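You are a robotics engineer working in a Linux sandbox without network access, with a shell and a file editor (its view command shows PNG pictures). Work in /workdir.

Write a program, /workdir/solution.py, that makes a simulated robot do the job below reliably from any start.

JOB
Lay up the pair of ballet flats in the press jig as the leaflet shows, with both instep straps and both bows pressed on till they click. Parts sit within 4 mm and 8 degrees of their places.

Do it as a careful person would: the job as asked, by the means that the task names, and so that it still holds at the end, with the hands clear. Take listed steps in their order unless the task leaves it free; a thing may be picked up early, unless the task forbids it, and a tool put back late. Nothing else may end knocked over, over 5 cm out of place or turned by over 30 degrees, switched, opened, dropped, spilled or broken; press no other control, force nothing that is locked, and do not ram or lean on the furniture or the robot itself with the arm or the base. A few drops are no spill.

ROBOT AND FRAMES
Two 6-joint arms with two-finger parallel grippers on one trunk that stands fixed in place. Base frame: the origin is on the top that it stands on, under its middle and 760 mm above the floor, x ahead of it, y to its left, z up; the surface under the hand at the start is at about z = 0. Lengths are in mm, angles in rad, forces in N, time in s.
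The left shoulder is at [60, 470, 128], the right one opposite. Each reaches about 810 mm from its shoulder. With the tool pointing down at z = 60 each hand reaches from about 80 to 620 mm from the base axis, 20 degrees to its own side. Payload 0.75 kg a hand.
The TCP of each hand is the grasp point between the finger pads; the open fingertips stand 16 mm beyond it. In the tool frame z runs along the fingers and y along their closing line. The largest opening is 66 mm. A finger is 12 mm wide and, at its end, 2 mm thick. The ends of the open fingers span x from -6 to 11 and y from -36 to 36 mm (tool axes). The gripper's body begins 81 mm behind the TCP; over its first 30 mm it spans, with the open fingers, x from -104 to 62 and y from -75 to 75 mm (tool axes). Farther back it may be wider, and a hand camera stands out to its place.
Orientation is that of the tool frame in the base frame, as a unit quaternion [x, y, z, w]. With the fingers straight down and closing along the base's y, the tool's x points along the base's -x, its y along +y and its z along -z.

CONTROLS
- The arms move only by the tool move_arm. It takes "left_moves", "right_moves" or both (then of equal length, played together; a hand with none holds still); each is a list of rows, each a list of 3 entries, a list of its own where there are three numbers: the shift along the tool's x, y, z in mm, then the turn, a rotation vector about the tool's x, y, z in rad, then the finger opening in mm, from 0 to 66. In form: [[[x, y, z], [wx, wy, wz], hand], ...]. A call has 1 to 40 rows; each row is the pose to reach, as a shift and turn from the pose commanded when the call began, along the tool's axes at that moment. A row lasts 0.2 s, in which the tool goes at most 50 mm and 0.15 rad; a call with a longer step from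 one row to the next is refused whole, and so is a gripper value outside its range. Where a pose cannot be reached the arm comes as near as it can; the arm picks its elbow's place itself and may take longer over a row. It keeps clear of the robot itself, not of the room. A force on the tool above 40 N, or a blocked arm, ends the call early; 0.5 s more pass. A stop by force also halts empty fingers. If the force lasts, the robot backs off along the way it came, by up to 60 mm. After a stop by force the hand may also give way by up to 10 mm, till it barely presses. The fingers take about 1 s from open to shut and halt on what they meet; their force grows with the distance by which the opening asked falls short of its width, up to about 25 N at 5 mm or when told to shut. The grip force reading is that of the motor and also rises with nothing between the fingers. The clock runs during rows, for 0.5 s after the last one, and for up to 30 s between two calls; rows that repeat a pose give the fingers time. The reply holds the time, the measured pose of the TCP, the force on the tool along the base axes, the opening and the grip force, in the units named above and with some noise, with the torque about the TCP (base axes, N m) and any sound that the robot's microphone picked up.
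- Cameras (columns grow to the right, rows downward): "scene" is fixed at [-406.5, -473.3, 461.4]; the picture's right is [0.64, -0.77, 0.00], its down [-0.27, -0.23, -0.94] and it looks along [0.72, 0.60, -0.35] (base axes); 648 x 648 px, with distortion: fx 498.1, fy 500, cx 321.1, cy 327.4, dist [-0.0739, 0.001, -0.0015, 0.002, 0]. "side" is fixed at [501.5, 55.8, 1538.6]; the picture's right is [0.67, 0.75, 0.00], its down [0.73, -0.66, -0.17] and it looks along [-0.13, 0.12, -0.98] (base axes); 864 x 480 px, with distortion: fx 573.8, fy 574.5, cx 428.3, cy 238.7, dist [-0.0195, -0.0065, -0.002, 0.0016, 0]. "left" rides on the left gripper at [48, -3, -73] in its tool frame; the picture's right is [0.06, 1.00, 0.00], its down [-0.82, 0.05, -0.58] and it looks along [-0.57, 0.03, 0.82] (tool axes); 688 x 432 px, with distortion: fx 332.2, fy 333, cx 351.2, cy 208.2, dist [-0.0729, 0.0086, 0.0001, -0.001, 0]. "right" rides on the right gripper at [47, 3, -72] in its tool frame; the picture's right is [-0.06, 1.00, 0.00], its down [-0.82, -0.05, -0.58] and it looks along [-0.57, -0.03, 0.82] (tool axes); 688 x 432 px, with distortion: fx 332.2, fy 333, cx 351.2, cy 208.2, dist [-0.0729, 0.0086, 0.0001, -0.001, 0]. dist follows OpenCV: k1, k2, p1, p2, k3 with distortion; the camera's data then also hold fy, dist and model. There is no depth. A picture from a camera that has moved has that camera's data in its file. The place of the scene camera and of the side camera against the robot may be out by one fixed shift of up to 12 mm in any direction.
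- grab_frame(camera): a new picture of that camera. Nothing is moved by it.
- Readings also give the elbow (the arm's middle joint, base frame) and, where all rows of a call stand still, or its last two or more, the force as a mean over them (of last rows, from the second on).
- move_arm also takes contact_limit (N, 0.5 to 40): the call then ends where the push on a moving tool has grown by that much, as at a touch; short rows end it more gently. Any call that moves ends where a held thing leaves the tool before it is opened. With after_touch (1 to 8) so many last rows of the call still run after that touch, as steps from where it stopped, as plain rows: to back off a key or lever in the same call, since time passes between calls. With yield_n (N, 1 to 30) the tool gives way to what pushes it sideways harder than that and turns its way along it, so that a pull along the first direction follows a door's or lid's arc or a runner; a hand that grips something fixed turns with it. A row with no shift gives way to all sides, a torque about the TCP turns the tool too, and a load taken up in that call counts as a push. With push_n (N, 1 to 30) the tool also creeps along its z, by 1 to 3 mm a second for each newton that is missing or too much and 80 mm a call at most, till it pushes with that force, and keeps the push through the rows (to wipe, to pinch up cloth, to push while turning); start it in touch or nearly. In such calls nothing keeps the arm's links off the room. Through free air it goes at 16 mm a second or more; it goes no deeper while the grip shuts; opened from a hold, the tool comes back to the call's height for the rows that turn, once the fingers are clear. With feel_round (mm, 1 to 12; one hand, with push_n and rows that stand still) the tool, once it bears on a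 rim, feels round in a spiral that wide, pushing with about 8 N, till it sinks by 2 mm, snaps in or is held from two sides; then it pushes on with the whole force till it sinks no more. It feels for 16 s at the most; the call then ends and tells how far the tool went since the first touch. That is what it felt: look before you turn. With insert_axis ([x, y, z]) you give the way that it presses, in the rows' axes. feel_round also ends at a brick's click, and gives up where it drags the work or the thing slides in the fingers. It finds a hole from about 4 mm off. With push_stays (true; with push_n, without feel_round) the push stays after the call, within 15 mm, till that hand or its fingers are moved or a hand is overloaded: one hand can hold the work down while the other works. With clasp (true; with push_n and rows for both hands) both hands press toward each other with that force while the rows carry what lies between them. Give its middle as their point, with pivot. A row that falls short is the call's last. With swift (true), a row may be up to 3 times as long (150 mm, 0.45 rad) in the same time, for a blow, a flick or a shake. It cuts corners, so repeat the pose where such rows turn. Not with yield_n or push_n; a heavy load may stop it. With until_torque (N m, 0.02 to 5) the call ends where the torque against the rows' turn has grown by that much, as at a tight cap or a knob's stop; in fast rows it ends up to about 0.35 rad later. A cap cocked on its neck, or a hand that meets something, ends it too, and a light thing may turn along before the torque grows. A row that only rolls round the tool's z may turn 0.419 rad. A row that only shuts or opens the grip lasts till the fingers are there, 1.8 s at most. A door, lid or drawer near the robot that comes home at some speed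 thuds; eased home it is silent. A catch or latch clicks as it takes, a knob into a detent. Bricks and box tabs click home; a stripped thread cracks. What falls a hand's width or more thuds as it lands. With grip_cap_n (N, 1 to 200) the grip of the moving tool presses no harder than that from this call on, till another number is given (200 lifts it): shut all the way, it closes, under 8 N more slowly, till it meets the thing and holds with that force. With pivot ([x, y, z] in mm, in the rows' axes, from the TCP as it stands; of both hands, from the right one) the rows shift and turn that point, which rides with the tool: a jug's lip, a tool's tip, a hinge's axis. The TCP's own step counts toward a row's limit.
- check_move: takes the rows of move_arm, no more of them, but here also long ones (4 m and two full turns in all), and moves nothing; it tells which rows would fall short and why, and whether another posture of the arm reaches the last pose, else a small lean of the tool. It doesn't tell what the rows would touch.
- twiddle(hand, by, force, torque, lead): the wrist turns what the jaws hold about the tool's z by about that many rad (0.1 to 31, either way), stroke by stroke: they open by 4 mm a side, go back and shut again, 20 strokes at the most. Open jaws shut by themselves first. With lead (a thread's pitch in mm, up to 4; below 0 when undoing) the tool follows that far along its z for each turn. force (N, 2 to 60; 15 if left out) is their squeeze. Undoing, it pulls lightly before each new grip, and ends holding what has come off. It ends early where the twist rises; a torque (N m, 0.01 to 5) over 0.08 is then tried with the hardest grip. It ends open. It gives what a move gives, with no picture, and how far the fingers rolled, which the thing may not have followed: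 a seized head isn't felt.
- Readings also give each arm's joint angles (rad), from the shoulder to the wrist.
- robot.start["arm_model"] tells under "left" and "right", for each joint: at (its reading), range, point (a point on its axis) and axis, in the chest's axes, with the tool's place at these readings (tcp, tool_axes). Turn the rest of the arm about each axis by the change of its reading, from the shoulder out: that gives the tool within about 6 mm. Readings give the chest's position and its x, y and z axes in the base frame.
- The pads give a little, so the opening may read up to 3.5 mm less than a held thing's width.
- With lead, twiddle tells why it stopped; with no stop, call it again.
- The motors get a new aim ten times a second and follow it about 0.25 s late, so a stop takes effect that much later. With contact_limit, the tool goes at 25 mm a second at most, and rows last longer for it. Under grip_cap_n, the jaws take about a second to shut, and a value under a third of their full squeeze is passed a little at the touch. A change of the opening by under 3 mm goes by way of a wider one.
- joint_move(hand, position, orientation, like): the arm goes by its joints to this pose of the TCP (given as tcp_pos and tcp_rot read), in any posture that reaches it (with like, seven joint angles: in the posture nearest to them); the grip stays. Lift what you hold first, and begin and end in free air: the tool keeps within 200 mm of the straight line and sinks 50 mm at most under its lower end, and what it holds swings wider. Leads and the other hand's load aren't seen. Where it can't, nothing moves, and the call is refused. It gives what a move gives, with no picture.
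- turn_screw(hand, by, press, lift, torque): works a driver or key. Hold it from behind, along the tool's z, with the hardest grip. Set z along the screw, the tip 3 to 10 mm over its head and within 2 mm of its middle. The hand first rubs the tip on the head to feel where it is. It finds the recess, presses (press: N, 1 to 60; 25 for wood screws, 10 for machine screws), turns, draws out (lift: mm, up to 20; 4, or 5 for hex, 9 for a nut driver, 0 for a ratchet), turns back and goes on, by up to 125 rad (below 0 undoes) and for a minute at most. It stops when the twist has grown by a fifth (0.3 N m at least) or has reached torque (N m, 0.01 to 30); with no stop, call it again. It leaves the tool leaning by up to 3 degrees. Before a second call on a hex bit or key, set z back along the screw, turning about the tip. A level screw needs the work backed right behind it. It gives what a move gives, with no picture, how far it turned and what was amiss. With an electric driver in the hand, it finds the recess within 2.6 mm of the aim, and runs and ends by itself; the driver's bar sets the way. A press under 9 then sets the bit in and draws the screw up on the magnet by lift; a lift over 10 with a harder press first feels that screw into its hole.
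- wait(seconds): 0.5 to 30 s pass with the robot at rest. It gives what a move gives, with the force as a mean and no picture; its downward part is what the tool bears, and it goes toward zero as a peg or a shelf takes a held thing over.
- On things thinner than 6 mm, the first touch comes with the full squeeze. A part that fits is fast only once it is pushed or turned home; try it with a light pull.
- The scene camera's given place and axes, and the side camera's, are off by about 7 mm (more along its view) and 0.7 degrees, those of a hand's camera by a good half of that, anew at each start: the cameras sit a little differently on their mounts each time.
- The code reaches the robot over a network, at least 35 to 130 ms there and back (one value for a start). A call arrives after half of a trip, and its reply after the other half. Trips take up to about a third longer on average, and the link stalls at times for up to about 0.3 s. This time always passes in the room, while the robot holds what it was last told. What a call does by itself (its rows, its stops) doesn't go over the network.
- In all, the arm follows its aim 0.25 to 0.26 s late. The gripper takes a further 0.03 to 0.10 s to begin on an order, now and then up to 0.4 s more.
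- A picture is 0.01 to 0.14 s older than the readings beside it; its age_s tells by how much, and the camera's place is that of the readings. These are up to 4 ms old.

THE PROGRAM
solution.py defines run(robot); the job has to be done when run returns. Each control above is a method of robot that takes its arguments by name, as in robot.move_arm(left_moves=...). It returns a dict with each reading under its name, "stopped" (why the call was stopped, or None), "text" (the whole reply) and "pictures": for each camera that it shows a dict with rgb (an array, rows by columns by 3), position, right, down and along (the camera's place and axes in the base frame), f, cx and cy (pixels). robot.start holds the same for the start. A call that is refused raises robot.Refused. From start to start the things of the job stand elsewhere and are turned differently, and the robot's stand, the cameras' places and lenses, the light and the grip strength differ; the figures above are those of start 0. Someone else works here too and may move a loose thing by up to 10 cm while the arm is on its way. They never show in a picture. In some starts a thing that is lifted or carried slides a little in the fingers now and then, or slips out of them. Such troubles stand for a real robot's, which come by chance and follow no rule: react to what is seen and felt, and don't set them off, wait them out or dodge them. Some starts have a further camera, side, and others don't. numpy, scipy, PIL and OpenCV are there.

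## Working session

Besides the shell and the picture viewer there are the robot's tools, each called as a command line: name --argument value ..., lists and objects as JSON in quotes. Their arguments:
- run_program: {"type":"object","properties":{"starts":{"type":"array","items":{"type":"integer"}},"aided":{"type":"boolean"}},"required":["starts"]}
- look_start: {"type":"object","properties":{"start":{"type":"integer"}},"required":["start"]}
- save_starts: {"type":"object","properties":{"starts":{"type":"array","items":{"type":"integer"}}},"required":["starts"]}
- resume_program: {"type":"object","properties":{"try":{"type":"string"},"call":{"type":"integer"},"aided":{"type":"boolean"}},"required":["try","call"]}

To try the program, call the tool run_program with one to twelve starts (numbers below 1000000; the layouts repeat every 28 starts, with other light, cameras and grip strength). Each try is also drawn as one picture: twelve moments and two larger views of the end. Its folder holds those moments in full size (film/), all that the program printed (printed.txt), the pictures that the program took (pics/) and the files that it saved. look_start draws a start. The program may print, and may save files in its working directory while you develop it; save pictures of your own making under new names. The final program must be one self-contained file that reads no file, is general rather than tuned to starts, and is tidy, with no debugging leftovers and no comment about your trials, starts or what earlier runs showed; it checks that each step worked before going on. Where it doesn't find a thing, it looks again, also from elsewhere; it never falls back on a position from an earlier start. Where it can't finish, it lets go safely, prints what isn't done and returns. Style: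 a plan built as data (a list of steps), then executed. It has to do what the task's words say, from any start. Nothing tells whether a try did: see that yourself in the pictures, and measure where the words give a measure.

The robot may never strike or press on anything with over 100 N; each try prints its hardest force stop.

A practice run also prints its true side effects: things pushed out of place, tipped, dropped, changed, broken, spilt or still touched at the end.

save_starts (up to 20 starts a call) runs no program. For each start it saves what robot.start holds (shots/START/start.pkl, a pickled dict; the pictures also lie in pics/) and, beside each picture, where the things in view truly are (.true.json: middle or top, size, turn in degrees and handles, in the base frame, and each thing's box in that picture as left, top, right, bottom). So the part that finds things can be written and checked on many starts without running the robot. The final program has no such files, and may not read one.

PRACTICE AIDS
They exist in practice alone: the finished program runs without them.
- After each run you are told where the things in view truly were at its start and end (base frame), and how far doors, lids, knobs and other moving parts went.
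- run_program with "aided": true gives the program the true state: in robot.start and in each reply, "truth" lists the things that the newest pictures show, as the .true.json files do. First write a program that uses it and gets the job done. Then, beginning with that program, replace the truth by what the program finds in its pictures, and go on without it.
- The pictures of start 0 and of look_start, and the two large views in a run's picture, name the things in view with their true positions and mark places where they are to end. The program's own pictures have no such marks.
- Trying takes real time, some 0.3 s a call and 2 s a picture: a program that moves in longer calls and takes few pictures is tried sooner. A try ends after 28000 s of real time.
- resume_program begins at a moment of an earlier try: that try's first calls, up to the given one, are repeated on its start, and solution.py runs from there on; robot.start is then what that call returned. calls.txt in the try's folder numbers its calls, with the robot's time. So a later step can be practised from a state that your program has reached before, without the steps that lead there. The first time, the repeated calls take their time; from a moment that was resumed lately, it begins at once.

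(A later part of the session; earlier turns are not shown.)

run_program --starts '[84,85,86,87,88,89]' --aided true

```text
start 84: the program ran to its end; ended at 69 s after 69 calls; force stops 0; side effects: none; picture: runs/035_start84/film.png
truly, at the start (base frame, mm): low heel middle [551.0, 501.0, 7.0], turned -50.0 degrees; left cup sole middle [294.0, 385.0, 7.0], turned -98.0 degrees; steel shank middle [382.0, 634.0, 17.0], turned -101.0 degrees; forefoot cushion middle [311.0, 648.0, 17.0], turned -101.0 degrees; left insole middle [304.0, 568.0, 17.0], turned -101.0 degrees; gel heel pad middle [250.0, 659.0, 18.0], turned -101.0 degrees; left pink upper middle [87.0, 245.0, 22.0], turned 167.0 degrees; low heel middle [318.0, -318.0, 7.0], turned 100.0 degrees; right cup sole middle [300.0, -53.0, 7.0], turned -89.0 degrees; steel shank middle [240.0, -230.0, 17.0], turned -90.0 degrees; forefoot cushion middle [313.0, -230.0, 17.0], turned -90.0 degrees; right insole middle [295.0, -150.0, 17.0], turned -90.0 degrees; gel heel pad middle [375.0, -230.0, 18.0], turned -90.0 degrees; right pink upper middle [287.0, 38.0, 22.0], turned -85.0 degrees; instep strap middle [471.0, 765.0, 15.0], turned 164.0 degrees; white bow middle [515.0, 594.0, 5.0], turned -63.0 degrees
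truly, at the end (base frame, mm): low heel middle [551.0, 501.0, 7.0], turned -50.0 degrees; left cup sole middle [294.0, 385.0, 7.0], turned -98.0 degrees; steel shank middle [382.0, 634.0, 17.0], turned -101.0 degrees; forefoot cushion middle [311.0, 648.0, 17.0], turned -101.0 degrees; left insole middle [304.0, 568.0, 17.0], turned -101.0 degrees; gel heel pad middle [250.0, 659.0, 18.0], turned -101.0 degrees; left pink upper middle [87.0, 245.0, 22.0], turned 167.0 degrees; low heel middle [318.0, -318.0, 7.0], turned 100.0 degrees; right cup sole middle [300.0, -53.0, 7.0], turned -89.0 degrees; steel shank middle [240.0, -230.0, 17.0], turned -90.0 degrees; forefoot cushion middle [313.0, -230.0, 17.0], turned -90.0 degrees; right insole middle [295.0, -150.0, 17.0], turned -90.0 degrees; gel heel pad middle [375.0, -230.0, 18.0], turned -90.0 degrees; right pink upper middle [287.0, 38.0, 22.0], turned -85.0 degrees; instep strap middle [471.0, 765.0, 15.0], turned 164.0 degrees; white bow middle [515.0, 594.0, 5.0], turned -63.0 degrees

start 85: the program ran to its end; ended at 68 s after 69 calls; force stops 0; side effects: none; picture: runs/035_start85/film.png
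truly, at the start (base frame, mm): low heel middle [488.0, 410.0, 7.0], turned -49.0 degrees; left cup sole middle [300.0, 352.0, 7.0], turned -92.0 degrees; steel shank middle [378.0, 525.0, 17.0], turned -87.0 degrees; forefoot cushion middle [305.0, 521.0, 17.0], turned -87.0 degrees; left insole middle [316.0, 442.0, 17.0], turned -87.0 degrees; gel heel pad middle [243.0, 519.0, 18.0], turned -87.0 degrees; left pink upper middle [289.0, 254.0, 22.0], turned -84.0 degrees; low heel middle [149.0, -142.0, 7.0], turned -14.0 degrees; right cup sole middle [307.0, -154.0, 7.0], turned -92.0 degrees; steel shank middle [259.0, -331.0, 17.0], turned -95.0 degrees; forefoot cushion middle [332.0, -337.0, 17.0], turned -95.0 degrees; right insole middle [321.0, -256.0, 17.0], turned -95.0 degrees; gel heel pad middle [393.0, -343.0, 18.0], turned -95.0 degrees; right pink upper middle [303.0, -68.0, 22.0], turned -92.0 degrees; instep strap middle [390.0, 604.0, 15.0], turned 64.0 degrees; white bow middle [457.0, 561.0, 5.0], turned -133.0 degrees
truly, at the end (base frame, mm): low heel middle [488.0, 410.0, 7.0], turned -49.0 degrees; left cup sole middle [300.0, 352.0, 7.0], turned -92.0 degrees; steel shank middle [378.0, 525.0, 17.0], turned -87.0 degrees; forefoot cushion middle [305.0, 521.0, 17.0], turned -87.0 degrees; left insole middle [316.0, 442.0, 17.0], turned -87.0 degrees; gel heel pad middle [243.0, 519.0, 18.0], turned -87.0 degrees; left pink upper middle [289.0, 254.0, 22.0], turned -84.0 degrees; low heel middle [149.0, -142.0, 7.0], turned -14.0 degrees; right cup sole middle [307.0, -154.0, 7.0], turned -92.0 degrees; steel shank middle [259.0, -331.0, 17.0], turned -95.0 degrees; forefoot cushion middle [332.0, -337.0, 17.0], turned -95.0 degrees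; right insole middle [321.0, -256.0, 17.0], turned -95.0 degrees; gel heel pad middle [393.0, -343.0, 18.0], turned -95.0 degrees; right pink upper middle [303.0, -68.0, 22.0], turned -92.0 degrees; instep strap middle [390.0, 604.0, 15.0], turned 64.0 degrees; white bow middle [457.0, 561.0, 5.0], turned -133.0 degrees

start 86: the program ran to its end; ended at 71 s after 69 calls; force stops 0; side effects: none; picture: runs/035_start86/film.png
truly, at the start (base frame, mm): low heel middle [322.0, 533.0, 7.0], turned 42.0 degrees; left cup sole middle [321.0, 182.0, 7.0], turned -132.0 degrees; steel shank middle [362.0, 407.0, 17.0], turned -93.0 degrees; forefoot cushion middle [289.0, 411.0, 17.0], turned -93.0 degrees; left insole middle [292.0, 331.0, 17.0], turned -93.0 degrees; gel heel pad middle [227.0, 415.0, 18.0], turned -93.0 degrees; left pink upper middle [103.0, 188.0, 22.0], turned 4.0 degrees; low heel middle [389.0, -185.0, 7.0], turned 93.0 degrees; right cup sole middle [211.0, -248.0, 7.0], turned -74.0 degrees; steel shank middle [226.0, -476.0, 17.0], turned -92.0 degrees; forefoot cushion middle [299.0, -478.0, 17.0], turned -92.0 degrees; right insole middle [283.0, -397.0, 17.0], turned -92.0 degrees; gel heel pad middle [361.0, -479.0, 18.0], turned -92.0 degrees; right pink upper middle [97.0, -37.0, 22.0], turned -4.0 degrees; instep strap middle [544.0, 347.0, 15.0], turned 31.0 degrees; white bow middle [466.0, 322.0, 5.0], turned -116.0 degrees
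truly, at the end (base frame, mm): low heel middle [322.0, 533.0, 7.0], turned 42.0 degrees; left cup sole middle [321.0, 182.0, 7.0], turned -132.0 degrees; steel shank middle [362.0, 407.0, 17.0], turned -93.0 degrees; forefoot cushion middle [289.0, 411.0, 17.0], turned -93.0 degrees; left insole middle [292.0, 331.0, 17.0], turned -93.0 degrees; gel heel pad middle [227.0, 415.0, 18.0], turned -93.0 degrees; left pink upper middle [103.0, 188.0, 22.0], turned 4.0 degrees; low heel middle [389.0, -185.0, 7.0], turned 93.0 degrees; right cup sole middle [211.0, -248.0, 7.0], turned -74.0 degrees; steel shank middle [226.0, -476.0, 17.0], turned -92.0 degrees; forefoot cushion middle [299.0, -478.0, 17.0], turned -92.0 degrees; right insole middle [283.0, -397.0, 17.0], turned -92.0 degrees; gel heel pad middle [361.0, -479.0, 18.0], turned -92.0 degrees; right pink upper middle [97.0, -37.0, 22.0], turned -4.0 degrees; instep strap middle [544.0, 347.0, 15.0], turned 31.0 degrees; white bow middle [466.0, 322.0, 5.0], turned -116.0 degrees

start 87: the program ran to its end; ended at 71 s after 69 calls; force stops 0; side effects: none; picture: runs/035_start87/film.png
truly, at the start (base frame, mm): low heel middle [477.0, 513.0, 7.0], turned 29.0 degrees; left cup sole middle [300.0, 439.0, 7.0], turned -83.0 degrees; steel shank middle [387.0, 666.0, 17.0], turned -92.0 degrees; forefoot cushion middle [315.0, 669.0, 17.0], turned -92.0 degrees; left insole middle [319.0, 588.0, 17.0], turned -92.0 degrees; gel heel pad middle [253.0, 671.0, 18.0], turned -92.0 degrees; left pink upper middle [236.0, 342.0, 22.0], turned -89.0 degrees; low heel middle [122.0, -206.0, 7.0], turned 89.0 degrees; right cup sole middle [300.0, -53.0, 7.0], turned -89.0 degrees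; steel shank middle [233.0, -229.0, 17.0], turned -92.0 degrees; forefoot cushion middle [306.0, -231.0, 17.0], turned -92.0 degrees; right insole middle [291.0, -150.0, 17.0], turned -92.0 degrees; gel heel pad middle [368.0, -233.0, 18.0], turned -92.0 degrees; right pink upper middle [303.0, 32.0, 22.0], turned -92.0 degrees; instep strap middle [161.0, 612.0, 15.0], turned 178.0 degrees; white bow middle [455.0, 637.0, 5.0], turned -98.0 degrees
truly, at the end (base frame, mm): low heel middle [477.0, 513.0, 7.0], turned 29.0 degrees; left cup sole middle [300.0, 439.0, 7.0], turned -83.0 degrees; steel shank middle [387.0, 666.0, 17.0], turned -92.0 degrees; forefoot cushion middle [315.0, 669.0, 17.0], turned -92.0 degrees; left insole middle [319.0, 588.0, 17.0], turned -92.0 degrees; gel heel pad middle [253.0, 671.0, 18.0], turned -92.0 degrees; left pink upper middle [236.0, 342.0, 22.0], turned -89.0 degrees; low heel middle [122.0, -206.0, 7.0], turned 89.0 degrees; right cup sole middle [300.0, -53.0, 7.0], turned -89.0 degrees; steel shank middle [233.0, -229.0, 17.0], turned -92.0 degrees; forefoot cushion middle [306.0, -231.0, 17.0], turned -92.0 degrees; right insole middle [291.0, -150.0, 17.0], turned -92.0 degrees; gel heel pad middle [368.0, -233.0, 18.0], turned -92.0 degrees; right pink upper middle [303.0, 32.0, 22.0], turned -92.0 degrees; instep strap middle [161.0, 612.0, 15.0], turned 178.0 degrees; white bow middle [455.0, 637.0, 5.0], turned -98.0 degrees

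start 88: the program ran to its end; ended at 69 s after 69 calls; force stops 0; side effects: none; picture: runs/035_start88/film.png
truly, at the start (base frame, mm): low heel middle [322.0, 163.0, 7.0], turned 146.0 degrees; left cup sole middle [300.0, 254.0, 7.0], turned -88.0 degrees; steel shank middle [360.0, 430.0, 17.0], turned -90.0 degrees; forefoot cushion middle [287.0, 430.0, 17.0], turned -90.0 degrees; left insole middle [295.0, 350.0, 17.0], turned -90.0 degrees; gel heel pad middle [225.0, 430.0, 18.0], turned -90.0 degrees; left pink upper middle [142.0, 47.0, 22.0], turned -152.0 degrees; low heel middle [541.0, -336.0, 7.0], turned -38.0 degrees; right cup sole middle [205.0, -252.0, 7.0], turned -91.0 degrees; steel shank middle [241.0, -447.0, 17.0], turned -92.0 degrees; forefoot cushion middle [314.0, -450.0, 17.0], turned -92.0 degrees; right insole middle [299.0, -370.0, 17.0], turned -92.0 degrees; gel heel pad middle [376.0, -452.0, 18.0], turned -92.0 degrees; right pink upper middle [305.0, -164.0, 22.0], turned -94.0 degrees; instep strap middle [537.0, 453.0, 15.0], turned -65.0 degrees; white bow middle [537.0, 374.0, 5.0], turned -69.0 degrees
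truly, at the end (base frame, mm): low heel middle [322.0, 163.0, 7.0], turned 146.0 degrees; left cup sole middle [300.0, 254.0, 7.0], turned -88.0 degrees; steel shank middle [360.0, 430.0, 17.0], turned -90.0 degrees; forefoot cushion middle [287.0, 430.0, 17.0], turned -90.0 degrees; left insole middle [295.0, 350.0, 17.0], turned -90.0 degrees; gel heel pad middle [225.0, 430.0, 18.0], turned -90.0 degrees; left pink upper middle [142.0, 47.0, 22.0], turned -152.0 degrees; low heel middle [541.0, -336.0, 7.0], turned -38.0 degrees; right cup sole middle [205.0, -252.0, 7.0], turned -91.0 degrees; steel shank middle [241.0, -447.0, 17.0], turned -92.0 degrees; forefoot cushion middle [314.0, -450.0, 17.0], turned -92.0 degrees; right insole middle [299.0, -370.0, 17.0], turned -92.0 degrees; gel heel pad middle [376.0, -452.0, 18.0], turned -92.0 degrees; right pink upper middle [305.0, -164.0, 22.0], turned -94.0 degrees; instep strap middle [537.0, 453.0, 15.0], turned -65.0 degrees; white bow middle [537.0, 374.0, 5.0], turned -69.0 degrees

start 89: the program ran to its end; ended at 65 s after 69 calls; force stops 0; side effects: none; picture: runs/035_start89/film.png
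truly, at the start (base frame, mm): low heel middle [602.0, 676.0, 7.0], turned 172.0 degrees; left cup sole middle [61.0, 674.0, 7.0], turned -7.0 degrees; steel shank middle [367.0, 633.0, 17.0], turned -96.0 degrees; forefoot cushion middle [294.0, 641.0, 17.0], turned -96.0 degrees; left insole middle [294.0, 560.0, 17.0], turned -96.0 degrees; gel heel pad middle [233.0, 647.0, 18.0], turned -96.0 degrees; left pink upper middle [325.0, 448.0, 22.0], turned -89.0 degrees; low heel middle [102.0, -193.0, 7.0], turned 159.0 degrees; right cup sole middle [238.0, -69.0, 7.0], turned -88.0 degrees; steel shank middle [248.0, -267.0, 17.0], turned -102.0 degrees; forefoot cushion middle [320.0, -282.0, 17.0], turned -102.0 degrees; right insole middle [318.0, -200.0, 17.0], turned -102.0 degrees; gel heel pad middle [381.0, -295.0, 18.0], turned -102.0 degrees; right pink upper middle [126.0, 144.0, 22.0], turned 11.0 degrees; instep strap middle [531.0, 540.0, 15.0], turned 63.0 degrees; white bow middle [434.0, 520.0, 5.0], turned -87.0 degrees
truly, at the end (base frame, mm): low heel middle [602.0, 676.0, 7.0], turned 172.0 degrees; left cup sole middle [61.0, 674.0, 7.0], turned -7.0 degrees; steel shank middle [367.0, 633.0, 17.0], turned -96.0 degrees; forefoot cushion middle [294.0, 641.0, 17.0], turned -96.0 degrees; left insole middle [294.0, 560.0, 17.0], turned -96.0 degrees; gel heel pad middle [233.0, 647.0, 18.0], turned -96.0 degrees; left pink upper middle [325.0, 448.0, 22.0], turned -89.0 degrees; low heel middle [102.0, -193.0, 7.0], turned 159.0 degrees; right cup sole middle [238.0, -69.0, 7.0], turned -88.0 degrees; steel shank middle [248.0, -267.0, 17.0], turned -102.0 degrees; forefoot cushion middle [320.0, -282.0, 17.0], turned -102.0 degrees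; right insole middle [318.0, -200.0, 17.0], turned -102.0 degrees; gel heel pad middle [381.0, -295.0, 18.0], turned -102.0 degrees; right pink upper middle [126.0, 144.0, 22.0], turned 11.0 degrees; instep strap middle [531.0, 540.0, 15.0], turned 63.0 degrees; white bow middle [434.0, 520.0, 5.0], turned -87.0 degrees
```

```bash
cd /workdir && cat x4.py && tail -n 20 runs/035_start84/log.txt && wc -l src/*.py && cat mk.py
```

```text
def experiment(w):
    for kind in ('heel', 'shank'):
        for t in w.known(kind): w.world.turn_over(t)
    return PLAN[3:9]
STEP survey: 0 call 0 real 0 cpu 0
     c2 l rise   tip [340.2 325.2 274.4] off [ 0.  -0.   0.1] dq [ 1  2 -2 -1  3  2] F-4 w66.3
     c5 r rise   tip [274.5 -45.1 275.1] off [-0.3 -0.1  0.8] dq [ 0 -6  7  2 -5  1] F6 w66.1
     c34 open 30 -> 30.1 moved [ 0.   0.  -0.1] F2
     c37 open 66 -> 66.1 moved [ 0.  -0.1 -0.1] F1
     c66 open 30 -> 30.1 moved [-0.7 -0.1 -0.3] F-0
     c69 open 66 -> 66.2 moved [ 0.2 -0.3 -0.2] F-1
STOCK insole(296,571)q0.99 upper(284,41)q0.79 upper(83,247)q0.74 sole(288,389)q0.80 sole(298,-50)q0.86 jig(318,203)q0.77 insole(294,-147)q0.97 tray(309,606)q0.85 tray(299,-184)q0.81 leaflet(455,163)q0.88 heel(319,-315)q0.94 heel(544,505)q0.97 strap(564,-148)q0.89 strap(462,768)q0.88 bow(506,598)q0.84 bow(500,-127)q0.82 cushion(303,651)q0.95 cushion(313,-227)q0.97 gel(242,662)q0.95 gel(375,-226)q0.97 shank(239,-228)q0.00 shank(377,638)q0.90
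STEP locate:jig 0 call 69 real 128 cpu 32
STEP locate:leaflet 0 call 69 real 128 cpu 32
Traceback (most recent call last):
  File "solution.py", line 2607, in run
    plan = experiment(w) or []
           ~~~~~~~~~~^^^
  File "solution.py", line 2626, in experiment
    for t in w.known(kind): w.world.turn_over(t)
                            ^^^^^^^^^^^^^^^^^
AttributeError: 'World' object has no attribute 'turn_over'

    84 src/a_geom.py
    29 src/b_colours.py
    96 src/c_mesh.py
   166 src/c_parts.py
    63 src/d_kinematics.py
   284 src/e_picture.py
   193 src/f_world.py
   143 src/g_sight.py
   319 src/h_finding.py
   101 src/i_room.py
   225 src/j_arm.py
   185 src/k_grips.py
   481 src/l_worker.py
    34 src/z_plan.py
  2403 total
# mk.py final | mk.py STEPS [RESUME] [extra file / settings]
import sys,glob,os
src=''.join(open(f).read() for f in sorted(glob.glob('/workdir/src/*.py')))
if sys.argv[1]=='final': open('/workdir/solution.py','w').write(src)
else:
    res=eval(sys.argv[2]) if len(sys.argv)>2 else None
    extra=''.join((open(a).read() if os.path.exists(a) else a)+'\n' for a in sys.argv[3:])
    open('/workdir/solution.py','w').write(src+f'\nSTEPS={int(sys.argv[1])}\nRESUME={res!r}\n'+open('/workdir/devwrap.py').read()+'\n'+extra)
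```

```bash
cd /workdir && cat src/c_parts.py src/f_world.py
```

```text
# ---------------------------------------------------------------- the things of the job
# Each in its own frame: x towards the toe, y to the left, z up from its underside; handed ones for the left foot.

LAST = [(94.7, -7.4), (93.5, 2.5), (85.0, 14.1), (70.7, 23.3), (55.4, 28.7), (38.3, 31.3), (19.8, 29.9), (-5.5, 25.5),
        (-39.5, 22.9), (-69.2, 22.2), (-88.4, 15.9), (-94.9, 0.0), (-88.4, -15.8), (-68.7, -21.8), (-39.7, -20.4),
        (-15.9, -19.8), (5.8, -23.4), (25.6, -29.1), (45.3, -32.1), (63.5, -29.7), (79.1, -24.6), (90.7, -16.1)]
UPPER_BULGE = [(94.4, -7.4, 21.0), (92.4, 2.0, 21.9), (83.6, 12.5, 23.4), (69.4, 20.7, 24.7), (54.6, 25.6, 25.8),
               (38.0, 28.7, 26.3), (20.1, 27.4, 25.4), (-4.9, 23.3, 24.1), (-39.9, 21.4, 24.5), (-69.8, 21.6, 26.7),
               (-86.2, 17.4, 28.2), (-95.4, 0.0, 28.5), (-86.4, -17.3, 28.0), (-69.9, -21.5, 26.0), (-40.0, -20.2, 23.3),
               (-14.9, -20.1, 22.3), (5.2, -23.7, 22.6), (25.2, -29.0, 23.1), (46.1, -31.7, 23.0), (63.4, -29.2, 22.5),
               (79.1, -24.3, 21.7), (90.7, -15.9, 20.9)]
TOPLINE = [(38.6, -1.0, 28.6), (37.7, 3.9, 28.5), (34.2, 10.0, 28.0), (27.9, 14.9, 27.4), (20.2, 17.7, 27.2),
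           (10.0, 19.6, 27.6), (-4.0, 20.0, 28.9), (-19.9, 19.3, 30.8), (-44.8, 18.9, 34.6), (-70.7, 18.8, 40.0),
           (-86.7, 15.3, 43.0), (-95.0, -0.2, 44.0), (-86.6, -15.1, 43.2), (-70.9, -19.1, 39.5), (-45.2, -18.2, 34.2),
           (-25.2, -17.1, 31.2), (-8.1, -17.8, 29.5), (5.8, -18.7, 29.5), (17.8, -18.8, 28.8), (27.6, -16.3, 28.7),
           (34.0, -11.8, 28.5), (37.9, -5.8, 28.5)]
LEAFLET_LEAN = 0.53
LEAFLET_SHOES = [(-128, 48), (-108, 78), (-118, 68), (-94, 37), (-74, 68), (-84, 57), (85, 73), (116, 73), (44, 160), (69, 152)]
INSOLE_ON_TRAY = np.array([-5.0, -37.0])
NEST = np.array([-3.4, 52.0])
PLATE_TOP, RIM_TOP, PAD_TOP, TRAY_TOP, PEDESTAL_TOP = 9.9, 14.7, 17.2, 5.1, 15.0
POCKET_FLOOR, SOLE_FLOOR, SOLE_TOP, INSOLE_TOP, LEDGE_TOP, STUD_TOP = 3.0, 6.4, 13.3, 2.4, 18.7, 31.5
HEEL_X, SHANK_X, CUSHION_X, GEL_X = -73.4, -18.9, 41.2, -67.5
LEDGES, STUD = (-11.9, 1.6), (51.1, -2.3)


def jig_meshes():
    meshes = [slab(rounded(226.5, 198.0, 1, -1.9, steps=2), 0, PLATE_TOP, "plate", 0.4)]
    for y in (NEST[1], -NEST[1]):
        inner = d_shape(51.6, 47.8, 4.1, HEEL_X, y)
        rim = outset(inner, ((4.3, PLATE_TOP), (4.2, RIM_TOP), (1.3, RIM_TOP), (0, PLATE_TOP)))
        meshes += [slab(rounded(123.6, 55.1, 1.5, 25.4, y, 2), PLATE_TOP, PAD_TOP, "rubber", 0.4),
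                   loft(rim, "rubber", caps=(False, False))]
    return meshes


def tray_meshes():
    pedestals = ((19, 16, -75.5, 43), (28, 22, -13.5, 43), (36, 8, 59, 43), (8, 32, -55, -37), (8, 32, 42, -37))
    return [slab(rounded(189.6, 134.6, 0.5, steps=2), 0, TRAY_TOP, "wood")] + [
        slab(rounded(length, width, 0.2, x, y, 2), TRAY_TOP, PEDESTAL_TOP - 0.2, "wood", marks=False)
        for length, width, x, y in pedestals]


def heel_meshes():
    return [slab(d_shape(49.9, 46.0, 3.3), 0, 7.4, "heel", 0.3)] + [
        slab(circle(2.6, x, steps=6), 7.4, 13.8, "heel", marks=False) for x in (-9, 9)]


def shank_meshes():
    return [slab(rounded(54.0, 11.4, 0.5, steps=2), 0, 1.2, "steel"),
            slab(rounded(44, 4, 0.5, steps=2), 1.2, 3.0, "steel", marks=False)]


def sole_meshes():
    last, inside = smooth(LAST), 0.3
    wall = outset(last, ((3.3, 0), (3.3, 2), (3.6, SOLE_TOP - 1), (2.9, SOLE_TOP), (2.4, SOLE_TOP), (inside, SOLE_FLOOR)))
    pockets = [circle(3.7, -78.9, steps=8), circle(3.7, -60.9, steps=8), rounded(55.9, 13.5, 1.4, SHANK_X, -0.2, 2),
               rounded(44.1, 36.0, 3.7, CUSHION_X, -0.4)]
    return [loft(wall, "sole", caps=(True, False)), pierced(grown(last, inside), SOLE_FLOOR, pockets, "sole")] + [
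        loft(outset(outline, ((-0.2, POCKET_FLOOR), (0, SOLE_FLOOR))), "pocket", caps=(True, False)) for outline in pockets]


def insole_meshes():
    return [slab(smooth(LAST), 0, INSOLE_TOP, "insole"), patch(rounded(30.8, 24.8, 4.4, GEL_X), INSOLE_TOP, "window")]


def upper_meshes():
    last, bulge, top = smooth(LAST), smooth(UPPER_BULGE), smooth(TOPLINE)
    foot, hem = outset(last, ((-0.2, 0), (-2.0, 0)))
    skin = [(1 - s) ** 2 * foot + 2 * s * (1 - s) * bulge + s * s * top for s in np.linspace(0, 1, 6)]
    tube = [(0.9 * np.cos(a), top[:, 2] + 1.5 * np.sin(a)) for a in np.linspace(-0.5, 1.5, 7) * np.pi]
    pin = outset(circle(2.0, *STUD), ((0, STUD_TOP), (0, STUD_TOP + 2.1), (-1, STUD_TOP + 3.2)))
    return [loft(skin, "pink", caps=(False, False), back="lining"), loft([hem, foot], "lining", caps=(False, False)),
            loft(outset(top[:, :2], tube), "piping", caps=(False, False)), loft(pin, "gold"),
            slab(circle(5.4, *STUD, 16), 28.9, STUD_TOP, "gold", 0.4)] + [
        slab(rounded(13.5, 7, 0.5, LEDGES[0], LEDGES[1] + y * 24.9, 2), 15.6, LEDGE_TOP, "gold", 0.2) for y in (1, -1)]


def strap_meshes():
    half = np.array([(27.2, 0), (27.3, 5.0), (27.4, 10.4), (26.8, 14.6), (24.9, 18.9), (21.8, 22.5), (17.3, 25.6), (12.1, 27.9),
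                     (6.1, 29.2)])
    outer = np.vstack([half, [(0, 29.7)], half[::-1] * [-1, 1]])
    inner = outer + 2.5 * unit(np.gradient(outer, axis=0))[:, ::-1] * [-1, 1]
    x = 5.9
    cuts = np.array([[[x, *i], [x, *o], [-x, *o], [-x, *i]] for o, i in zip(outer, inner)])
    return [loft(cuts, "pink", closed=False), loft(cuts[:, [3, 0]], "insole", (False, False), closed=False, marks=False)]


def bow_meshes():
    half = np.array([(3.0, 5.1), (8.8, 15.1), (7.8, 17.8)])
    plan = np.vstack([half, [(0, 18.8)], half[::-1] * [-1, 1]])
    wing = loft(outset(plan, ((-1.1, 0), (0, 1.3), (0, 7.0), (-1.9, 9.2))), "ribbon")
    knot = outset(circle(5.3, steps=16), ((-0.5, 0), (0, 1), (0, 7.6), (-1.0, 8.9), (-1.9, 9.8)))
    return [wing, mirrored(wing), loft(knot, "gold")]


def on_leaflet(points):
    """Points of the sheet, given to the right of its middle and up from its foot, in the easel's frame."""
    right, up = np.asarray(points, float).T
    return np.c_[up * np.sin(LEAFLET_LEAN), -right, up * np.cos(LEAFLET_LEAN)]


def leaflet_meshes():
    def sheet(corners, material, forward):
        return Mesh(on_leaflet(corners) - [forward, 0, 0], [(0, 1, 2), (0, 2, 3)], material)

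    return [sheet([(-210, 6), (210, 6), (210, 303), (-210, 303)], "paper", 0),
            sheet([(70.5, 18), (130.5, 18), (130.5, 86), (70.5, 86)], "print", 0.1),
            sheet([(-150, 41), (-87, 19), (-52, 73), (-115, 93)], "print", 0.1)]


BUILDERS = {
    "jig": jig_meshes,
    "leaflet": leaflet_meshes,
    "tray": tray_meshes,
    "heel": heel_meshes,
    "sole": sole_meshes,
    "shank": shank_meshes,
    "cushion": lambda: [slab(rounded(41.5, 33.7, 3.6, steps=4), 0, 3.8, "cushion", 0.6)],
    "insole": insole_meshes,
    "gel": lambda: [slab(rounded(29.0, 23.1, 5.0, steps=4), 0, 5.6, "gel", 0.8)],
    "upper": upper_meshes,
    "strap": strap_meshes,
    "bow": bow_meshes,
}
HANDED = ("sole", "insole", "upper")
SAME_TURNED_ROUND = ("shank", "cushion", "gel", "strap", "bow")
# Turns (degrees about x and y) that bring a part onto the other faces on which it may lie after a fall; and the turns
# that are tried when it is sought, which include leaning and leave out what looks the same.
ON_SIDE, ON_END, UPSIDE_DOWN = ((90, 0), (-90, 0)), ((0, 90), (0, -90)), (0, 180)
FACES = {"heel": (*ON_SIDE, *ON_END, UPSIDE_DOWN), "sole": (*ON_SIDE, UPSIDE_DOWN), "shank": (UPSIDE_DOWN,),
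         "cushion": (*ON_SIDE, *ON_END), "insole": (UPSIDE_DOWN,), "gel": (*ON_SIDE, *ON_END), "upper": (*ON_SIDE, UPSIDE_DOWN),
         "strap": (*ON_END, UPSIDE_DOWN), "bow": (*ON_END, UPSIDE_DOWN)}
SOUGHT = {kind: ((33, 0), (-33, 0), (62, 0), (-62, 0), *FACES[kind]) for kind in HANDED}
SOUGHT.update(heel=((45, 0), (-45, 0), (0, 45), (0, -45), ON_SIDE[0], *ON_END), shank=((35, 0), (0, 35)),
              strap=((42, 0), (0, 45), ON_END[0], UPSIDE_DOWN), bow=((35, 0), ON_END[0]))
SOUGHT.update(dict.fromkeys(("cushion", "gel"), ((45, 0), (0, 45), ON_SIDE[0], ON_END[0])))
# Half the length and breadth, and the height, of the patch on which a part has pins or a rib; its underside is plain.
RELIEF = {"heel": (15, 6, 7.4), "shank": (23, 2.5, 1.2)}


def resting(points, turn):
    """The pose that gives these points such a turn, and then sets them on the ground over the origin."""
    R = Rotation.from_rotvec([*turn, 0], degrees=True).as_matrix()
    turned = points @ R.T
    return pose(-np.r_[(turned.min(0) + turned.max(0))[:2] / 2, turned[:, 2].min()], R)


def lie_of(kind, side, topple):
    """A part's own frame within the level frame that it is given when it has toppled."""
    return resting(points_of(kind, side), topple) if topple else np.eye(4)


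@functools.lru_cache(None)
def meshes_of(kind, side=1, topple=()):
    if topple:
        T = lie_of(kind, side, topple)
        return [Mesh(carry(T, mesh.points), mesh.faces, mesh.material, mesh.back, mesh.marks) for mesh in meshes_of(kind, side)]
    return BUILDERS[kind]() if side > 0 else [mirrored(mesh) for mesh in meshes_of(kind)]


@functools.lru_cache(None)
def points_of(kind, side=1, topple=()):
    return np.vstack([mesh.points for mesh in meshes_of(kind, side, topple)])


# ---------------------------------------------------------------- what is known of the arms and the things

def spread(across, up, tilt, turn):
    return np.array([across, across, up, tilt, tilt, turn])


SLID, SEATED, SHIFTED = spread(2.5, 1.5, 0.04, 0.04), spread(0.8, 0.4, 0.01, 0.015), spread(7, 1, 0.02, 0.15)
SWUNG = np.array([6, 2, 5, 0.04, 0.15, 0.06])
# An arm's errors: its joints' zeros, its stand, its flange, and a part that wanders with the posture.
ARM_SPREAD = np.r_[0.04, 0.015, 0.015, 0.045, 0.04, 0.05, spread(6, 6, 0.006, 0.006), spread(0.6, 0.6, 0.004, 0.004),
                   spread(0.4, 0.4, 0.002, 0.002)]
ARM_SLOT = {hand: slice(24 * k, 24 * k + 24) for k, hand in enumerate(HANDS)}


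class Thing:
    """A rigid thing with its pose: in the base frame, or in the tool's frame of the hand that holds it."""

    def __init__(self, kind, side, T, topple=()):
        self.kind, self.side, self.pose, self.topple = kind, side, T, topple
        self.holder, self.finder, self.failures = None, None, 0
        self.quality = self.weakest = 0.0
        self.covered = self.handled = self.relayed = self.strayed = False

    @property
    def meshes(self):
        return meshes_of(self.kind, self.side, self.topple)

    @property
    def points(self):
        return points_of(self.kind, self.side, self.topple)

    @property
    def size(self):
        return np.ptp(self.points, axis=0)

    @property
    def middle(self):
        return carry(self.pose, (0, 0, self.size[2] / 2))

    def on_nearest_face(self):
        """The same thing in the same pose, but counted as lying on the face that is nearest to being its lowest."""
        own = self.pose @ lie_of(self.kind, self.side, self.topple)
        return min((Thing(self.kind, self.side, own @ inv(lie_of(self.kind, self.side, topple)), topple)
                    for topple in ((), *FACES.get(self.kind, ()))), key=lambda thing: lean(thing.pose))


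class World:
    """One Kalman filter over the errors of both arms and the poses of all things."""

    def __init__(self):
        self.clicked, self.popped, self.failed_holds = False, False, []
        self.wipe()

    def wipe(self):
        self.errors = {hand: np.zeros(24) for hand in HANDS}
        self.mounts, self.postures, self.things, self.lost = {}, {}, [], {}
        self.covariance = np.diag(np.tile(ARM_SPREAD, 2) ** 2)

    @contextlib.contextmanager
    def supposing(self):
        """What is added or taken in within this block is undone after it."""
        things, covariance = list(self.things), self.covariance.copy()
        errors, poses = {hand: self.errors[hand].copy() for hand in HANDS}, [thing.pose for thing in things]
        postures = dict(self.postures)
        yield
        self.things, self.covariance, self.errors, self.postures = things, covariance, errors, postures
        for thing, T in zip(things, poses):
            thing.pose = T

    def all_of(self, kind):
        return [thing for thing in self.things if thing.kind == kind]

    def start_anew(self, hand):
        """Forgets the things that only this arm knows, and keeps its errors as a good guess only."""
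        for thing in [thing for thing in self.things if thing.finder == hand]:
            self.forget(thing)
        slot = ARM_SLOT[hand]
        self.covariance[slot, slot] = 2 * self.covariance[slot, slot] + 0.01 * np.diag(ARM_SPREAD ** 2)

    def stand_and_flange(self, hand):
        errors, at = self.errors[hand], pose(shoulder(hand))
        return at @ step_pose(errors[6:12]) @ inv(at), step_pose(errors[12:18] + errors[18:])

    def tool(self, hand, q):
        """Where the tool truly is at these joint readings."""
        stand, flange = self.stand_and_flange(hand)
        return stand @ forward(hand, q + self.errors[hand][:6]) @ flange

    def joints(self, hand, T):
        """The joint readings at which the tool truly is at T; None where there are none."""
        stand, flange = self.stand_and_flange(hand)
        q = inverse(hand, inv(stand) @ T @ inv(flange))
        return None if q is None else q - self.errors[hand][:6]

    def slot(self, thing):
        first = 48 + 6 * self.things.index(thing)
        return slice(first, first + 6)

    def add(self, hand, q, thing, doubt):
        """Adds a thing that this hand's camera has shown, so that its place in plan is as unsure as the hand's."""
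        self.things.append(thing)
        self.covariance = np.pad(self.covariance, (0, 6))
        slopes = adjoint(inv(thing.pose) @ self.tool(hand, q)) @ self.tool_slopes(hand, q)
        slopes[2:5] = 0
        self.change_frame(thing, thing.pose, slopes, None)
        self.loosen(thing, doubt)

    def forget(self, thing):
        slot = self.slot(thing)
        self.covariance = np.delete(np.delete(self.covariance, slot, 0), slot, 1)
        self.things.remove(thing)

    def lose(self, thing, around):
        """Drops a thing from the map, to be searched for round this place."""
        self.lost[thing.kind] = around
        self.forget(thing)

    def loosen(self, thing, doubt):
        self.covariance[self.slot(thing), self.slot(thing)] += np.diag(doubt ** 2)

    def wander(self, hand, q):
        """In a new posture, part of what the last pictures told about the tool's place no longer holds."""
        keep, self.postures[hand] = np.exp(-1.5 * np.linalg.norm(q - self.postures.get(hand, q))), q
        slot = slice(ARM_SLOT[hand].stop - 6, ARM_SLOT[hand].stop)
        self.errors[hand][18:] *= keep
        self.covariance[slot] *= keep
        self.covariance[:, slot] *= keep
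        self.covariance[slot, slot] += np.diag(ARM_SPREAD[18:] ** 2 * (1 - keep ** 2))

    def tool_slopes(self, hand, q):
        slopes = np.zeros((6, len(self.covariance)))
        slopes[:, ARM_SLOT[hand]] = np.hstack([jacobian(hand, q + self.errors[hand][:6]),
                                               adjoint(inv(self.tool(hand, q)) @ pose(shoulder(hand))), np.eye(6), np.eye(6)])
        return slopes

    def in_tool(self, hand, q, thing):
        """A thing's pose in the tool's frame, and how its step there hangs on the filter's state."""
        T = thing.pose if thing.holder else inv(self.tool(hand, q)) @ thing.pose
        slopes = np.zeros((6, len(self.covariance))) if thing.holder else -adjoint(inv(T)) @ self.tool_slopes(hand, q)
        slopes[:, self.slot(thing)] += np.eye(6)
        return T, slopes

    def change_frame(self, thing, T, slopes, holder):
        change = np.eye(len(self.covariance))
        change[self.slot(thing)] = slopes
        self.covariance = change @ self.covariance @ change.T
        thing.pose, thing.holder = T, holder

    def take(self, hand, q, thing):
        self.change_frame(thing, *self.in_tool(hand, q, thing), hand)

    def leave(self, hand, q, thing):
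        slopes = adjoint(inv(thing.pose)) @ self.tool_slopes(hand, q)
        slopes[:, self.slot(thing)] += np.eye(6)
        self.change_frame(thing, self.tool(hand, q) @ thing.pose, slopes, None)

    def seat(self, thing, base, place, doubt):
        """Puts a thing at this place in the frame of another."""
        slopes = np.zeros((6, len(self.covariance)))
        slopes[:, self.slot(base)] = adjoint(inv(place))
        self.change_frame(thing, base.pose @ place, slopes, None)
        self.loosen(thing, doubt)

    def update(self, slopes, information, pull):
        """Takes in a measurement of slopes @ state, given as its information matrix and that times its innovation."""
        linked = self.covariance @ slopes.T
        gain = linked @ np.linalg.inv(np.eye(len(pull)) + information @ slopes @ linked)
        state = gain @ pull
        self.covariance -= gain @ information @ linked.T
        self.covariance = (self.covariance + self.covariance.T) / 2
        for hand in HANDS:
            self.errors[hand] += state[ARM_SLOT[hand]]
        for thing, step in zip(self.things, state[48:].reshape(-1, 6)):
            thing.pose = thing.pose @ step_pose(step)

    def pin(self, thing, T, doubt):
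        """Takes in that a thing's pose is T."""
        slopes = np.zeros((6, len(self.covariance)))
        slopes[:, self.slot(thing)] = np.eye(6)
        self.update(slopes, np.diag(doubt ** -2.0), pose_step(inv(thing.pose) @ T) / doubt ** 2)

    def tie(self, thing, base, place, doubt):
        """Takes in that a thing lies at this place in the frame of another, unless that is too great a surprise."""
        now = inv(base.pose) @ thing.pose
        slopes = np.zeros((6, len(self.covariance)))
        slopes[:, self.slot(thing)], slopes[:, self.slot(base)] = np.eye(6), -adjoint(inv(now))
        step = pose_step(inv(now) @ place)
        if step @ np.linalg.solve(slopes @ self.covariance @ slopes.T + np.diag(doubt ** 2), step) > 40:
            return False
        self.update(slopes, np.diag(doubt ** -2.0), step / doubt ** 2)
        return True
```

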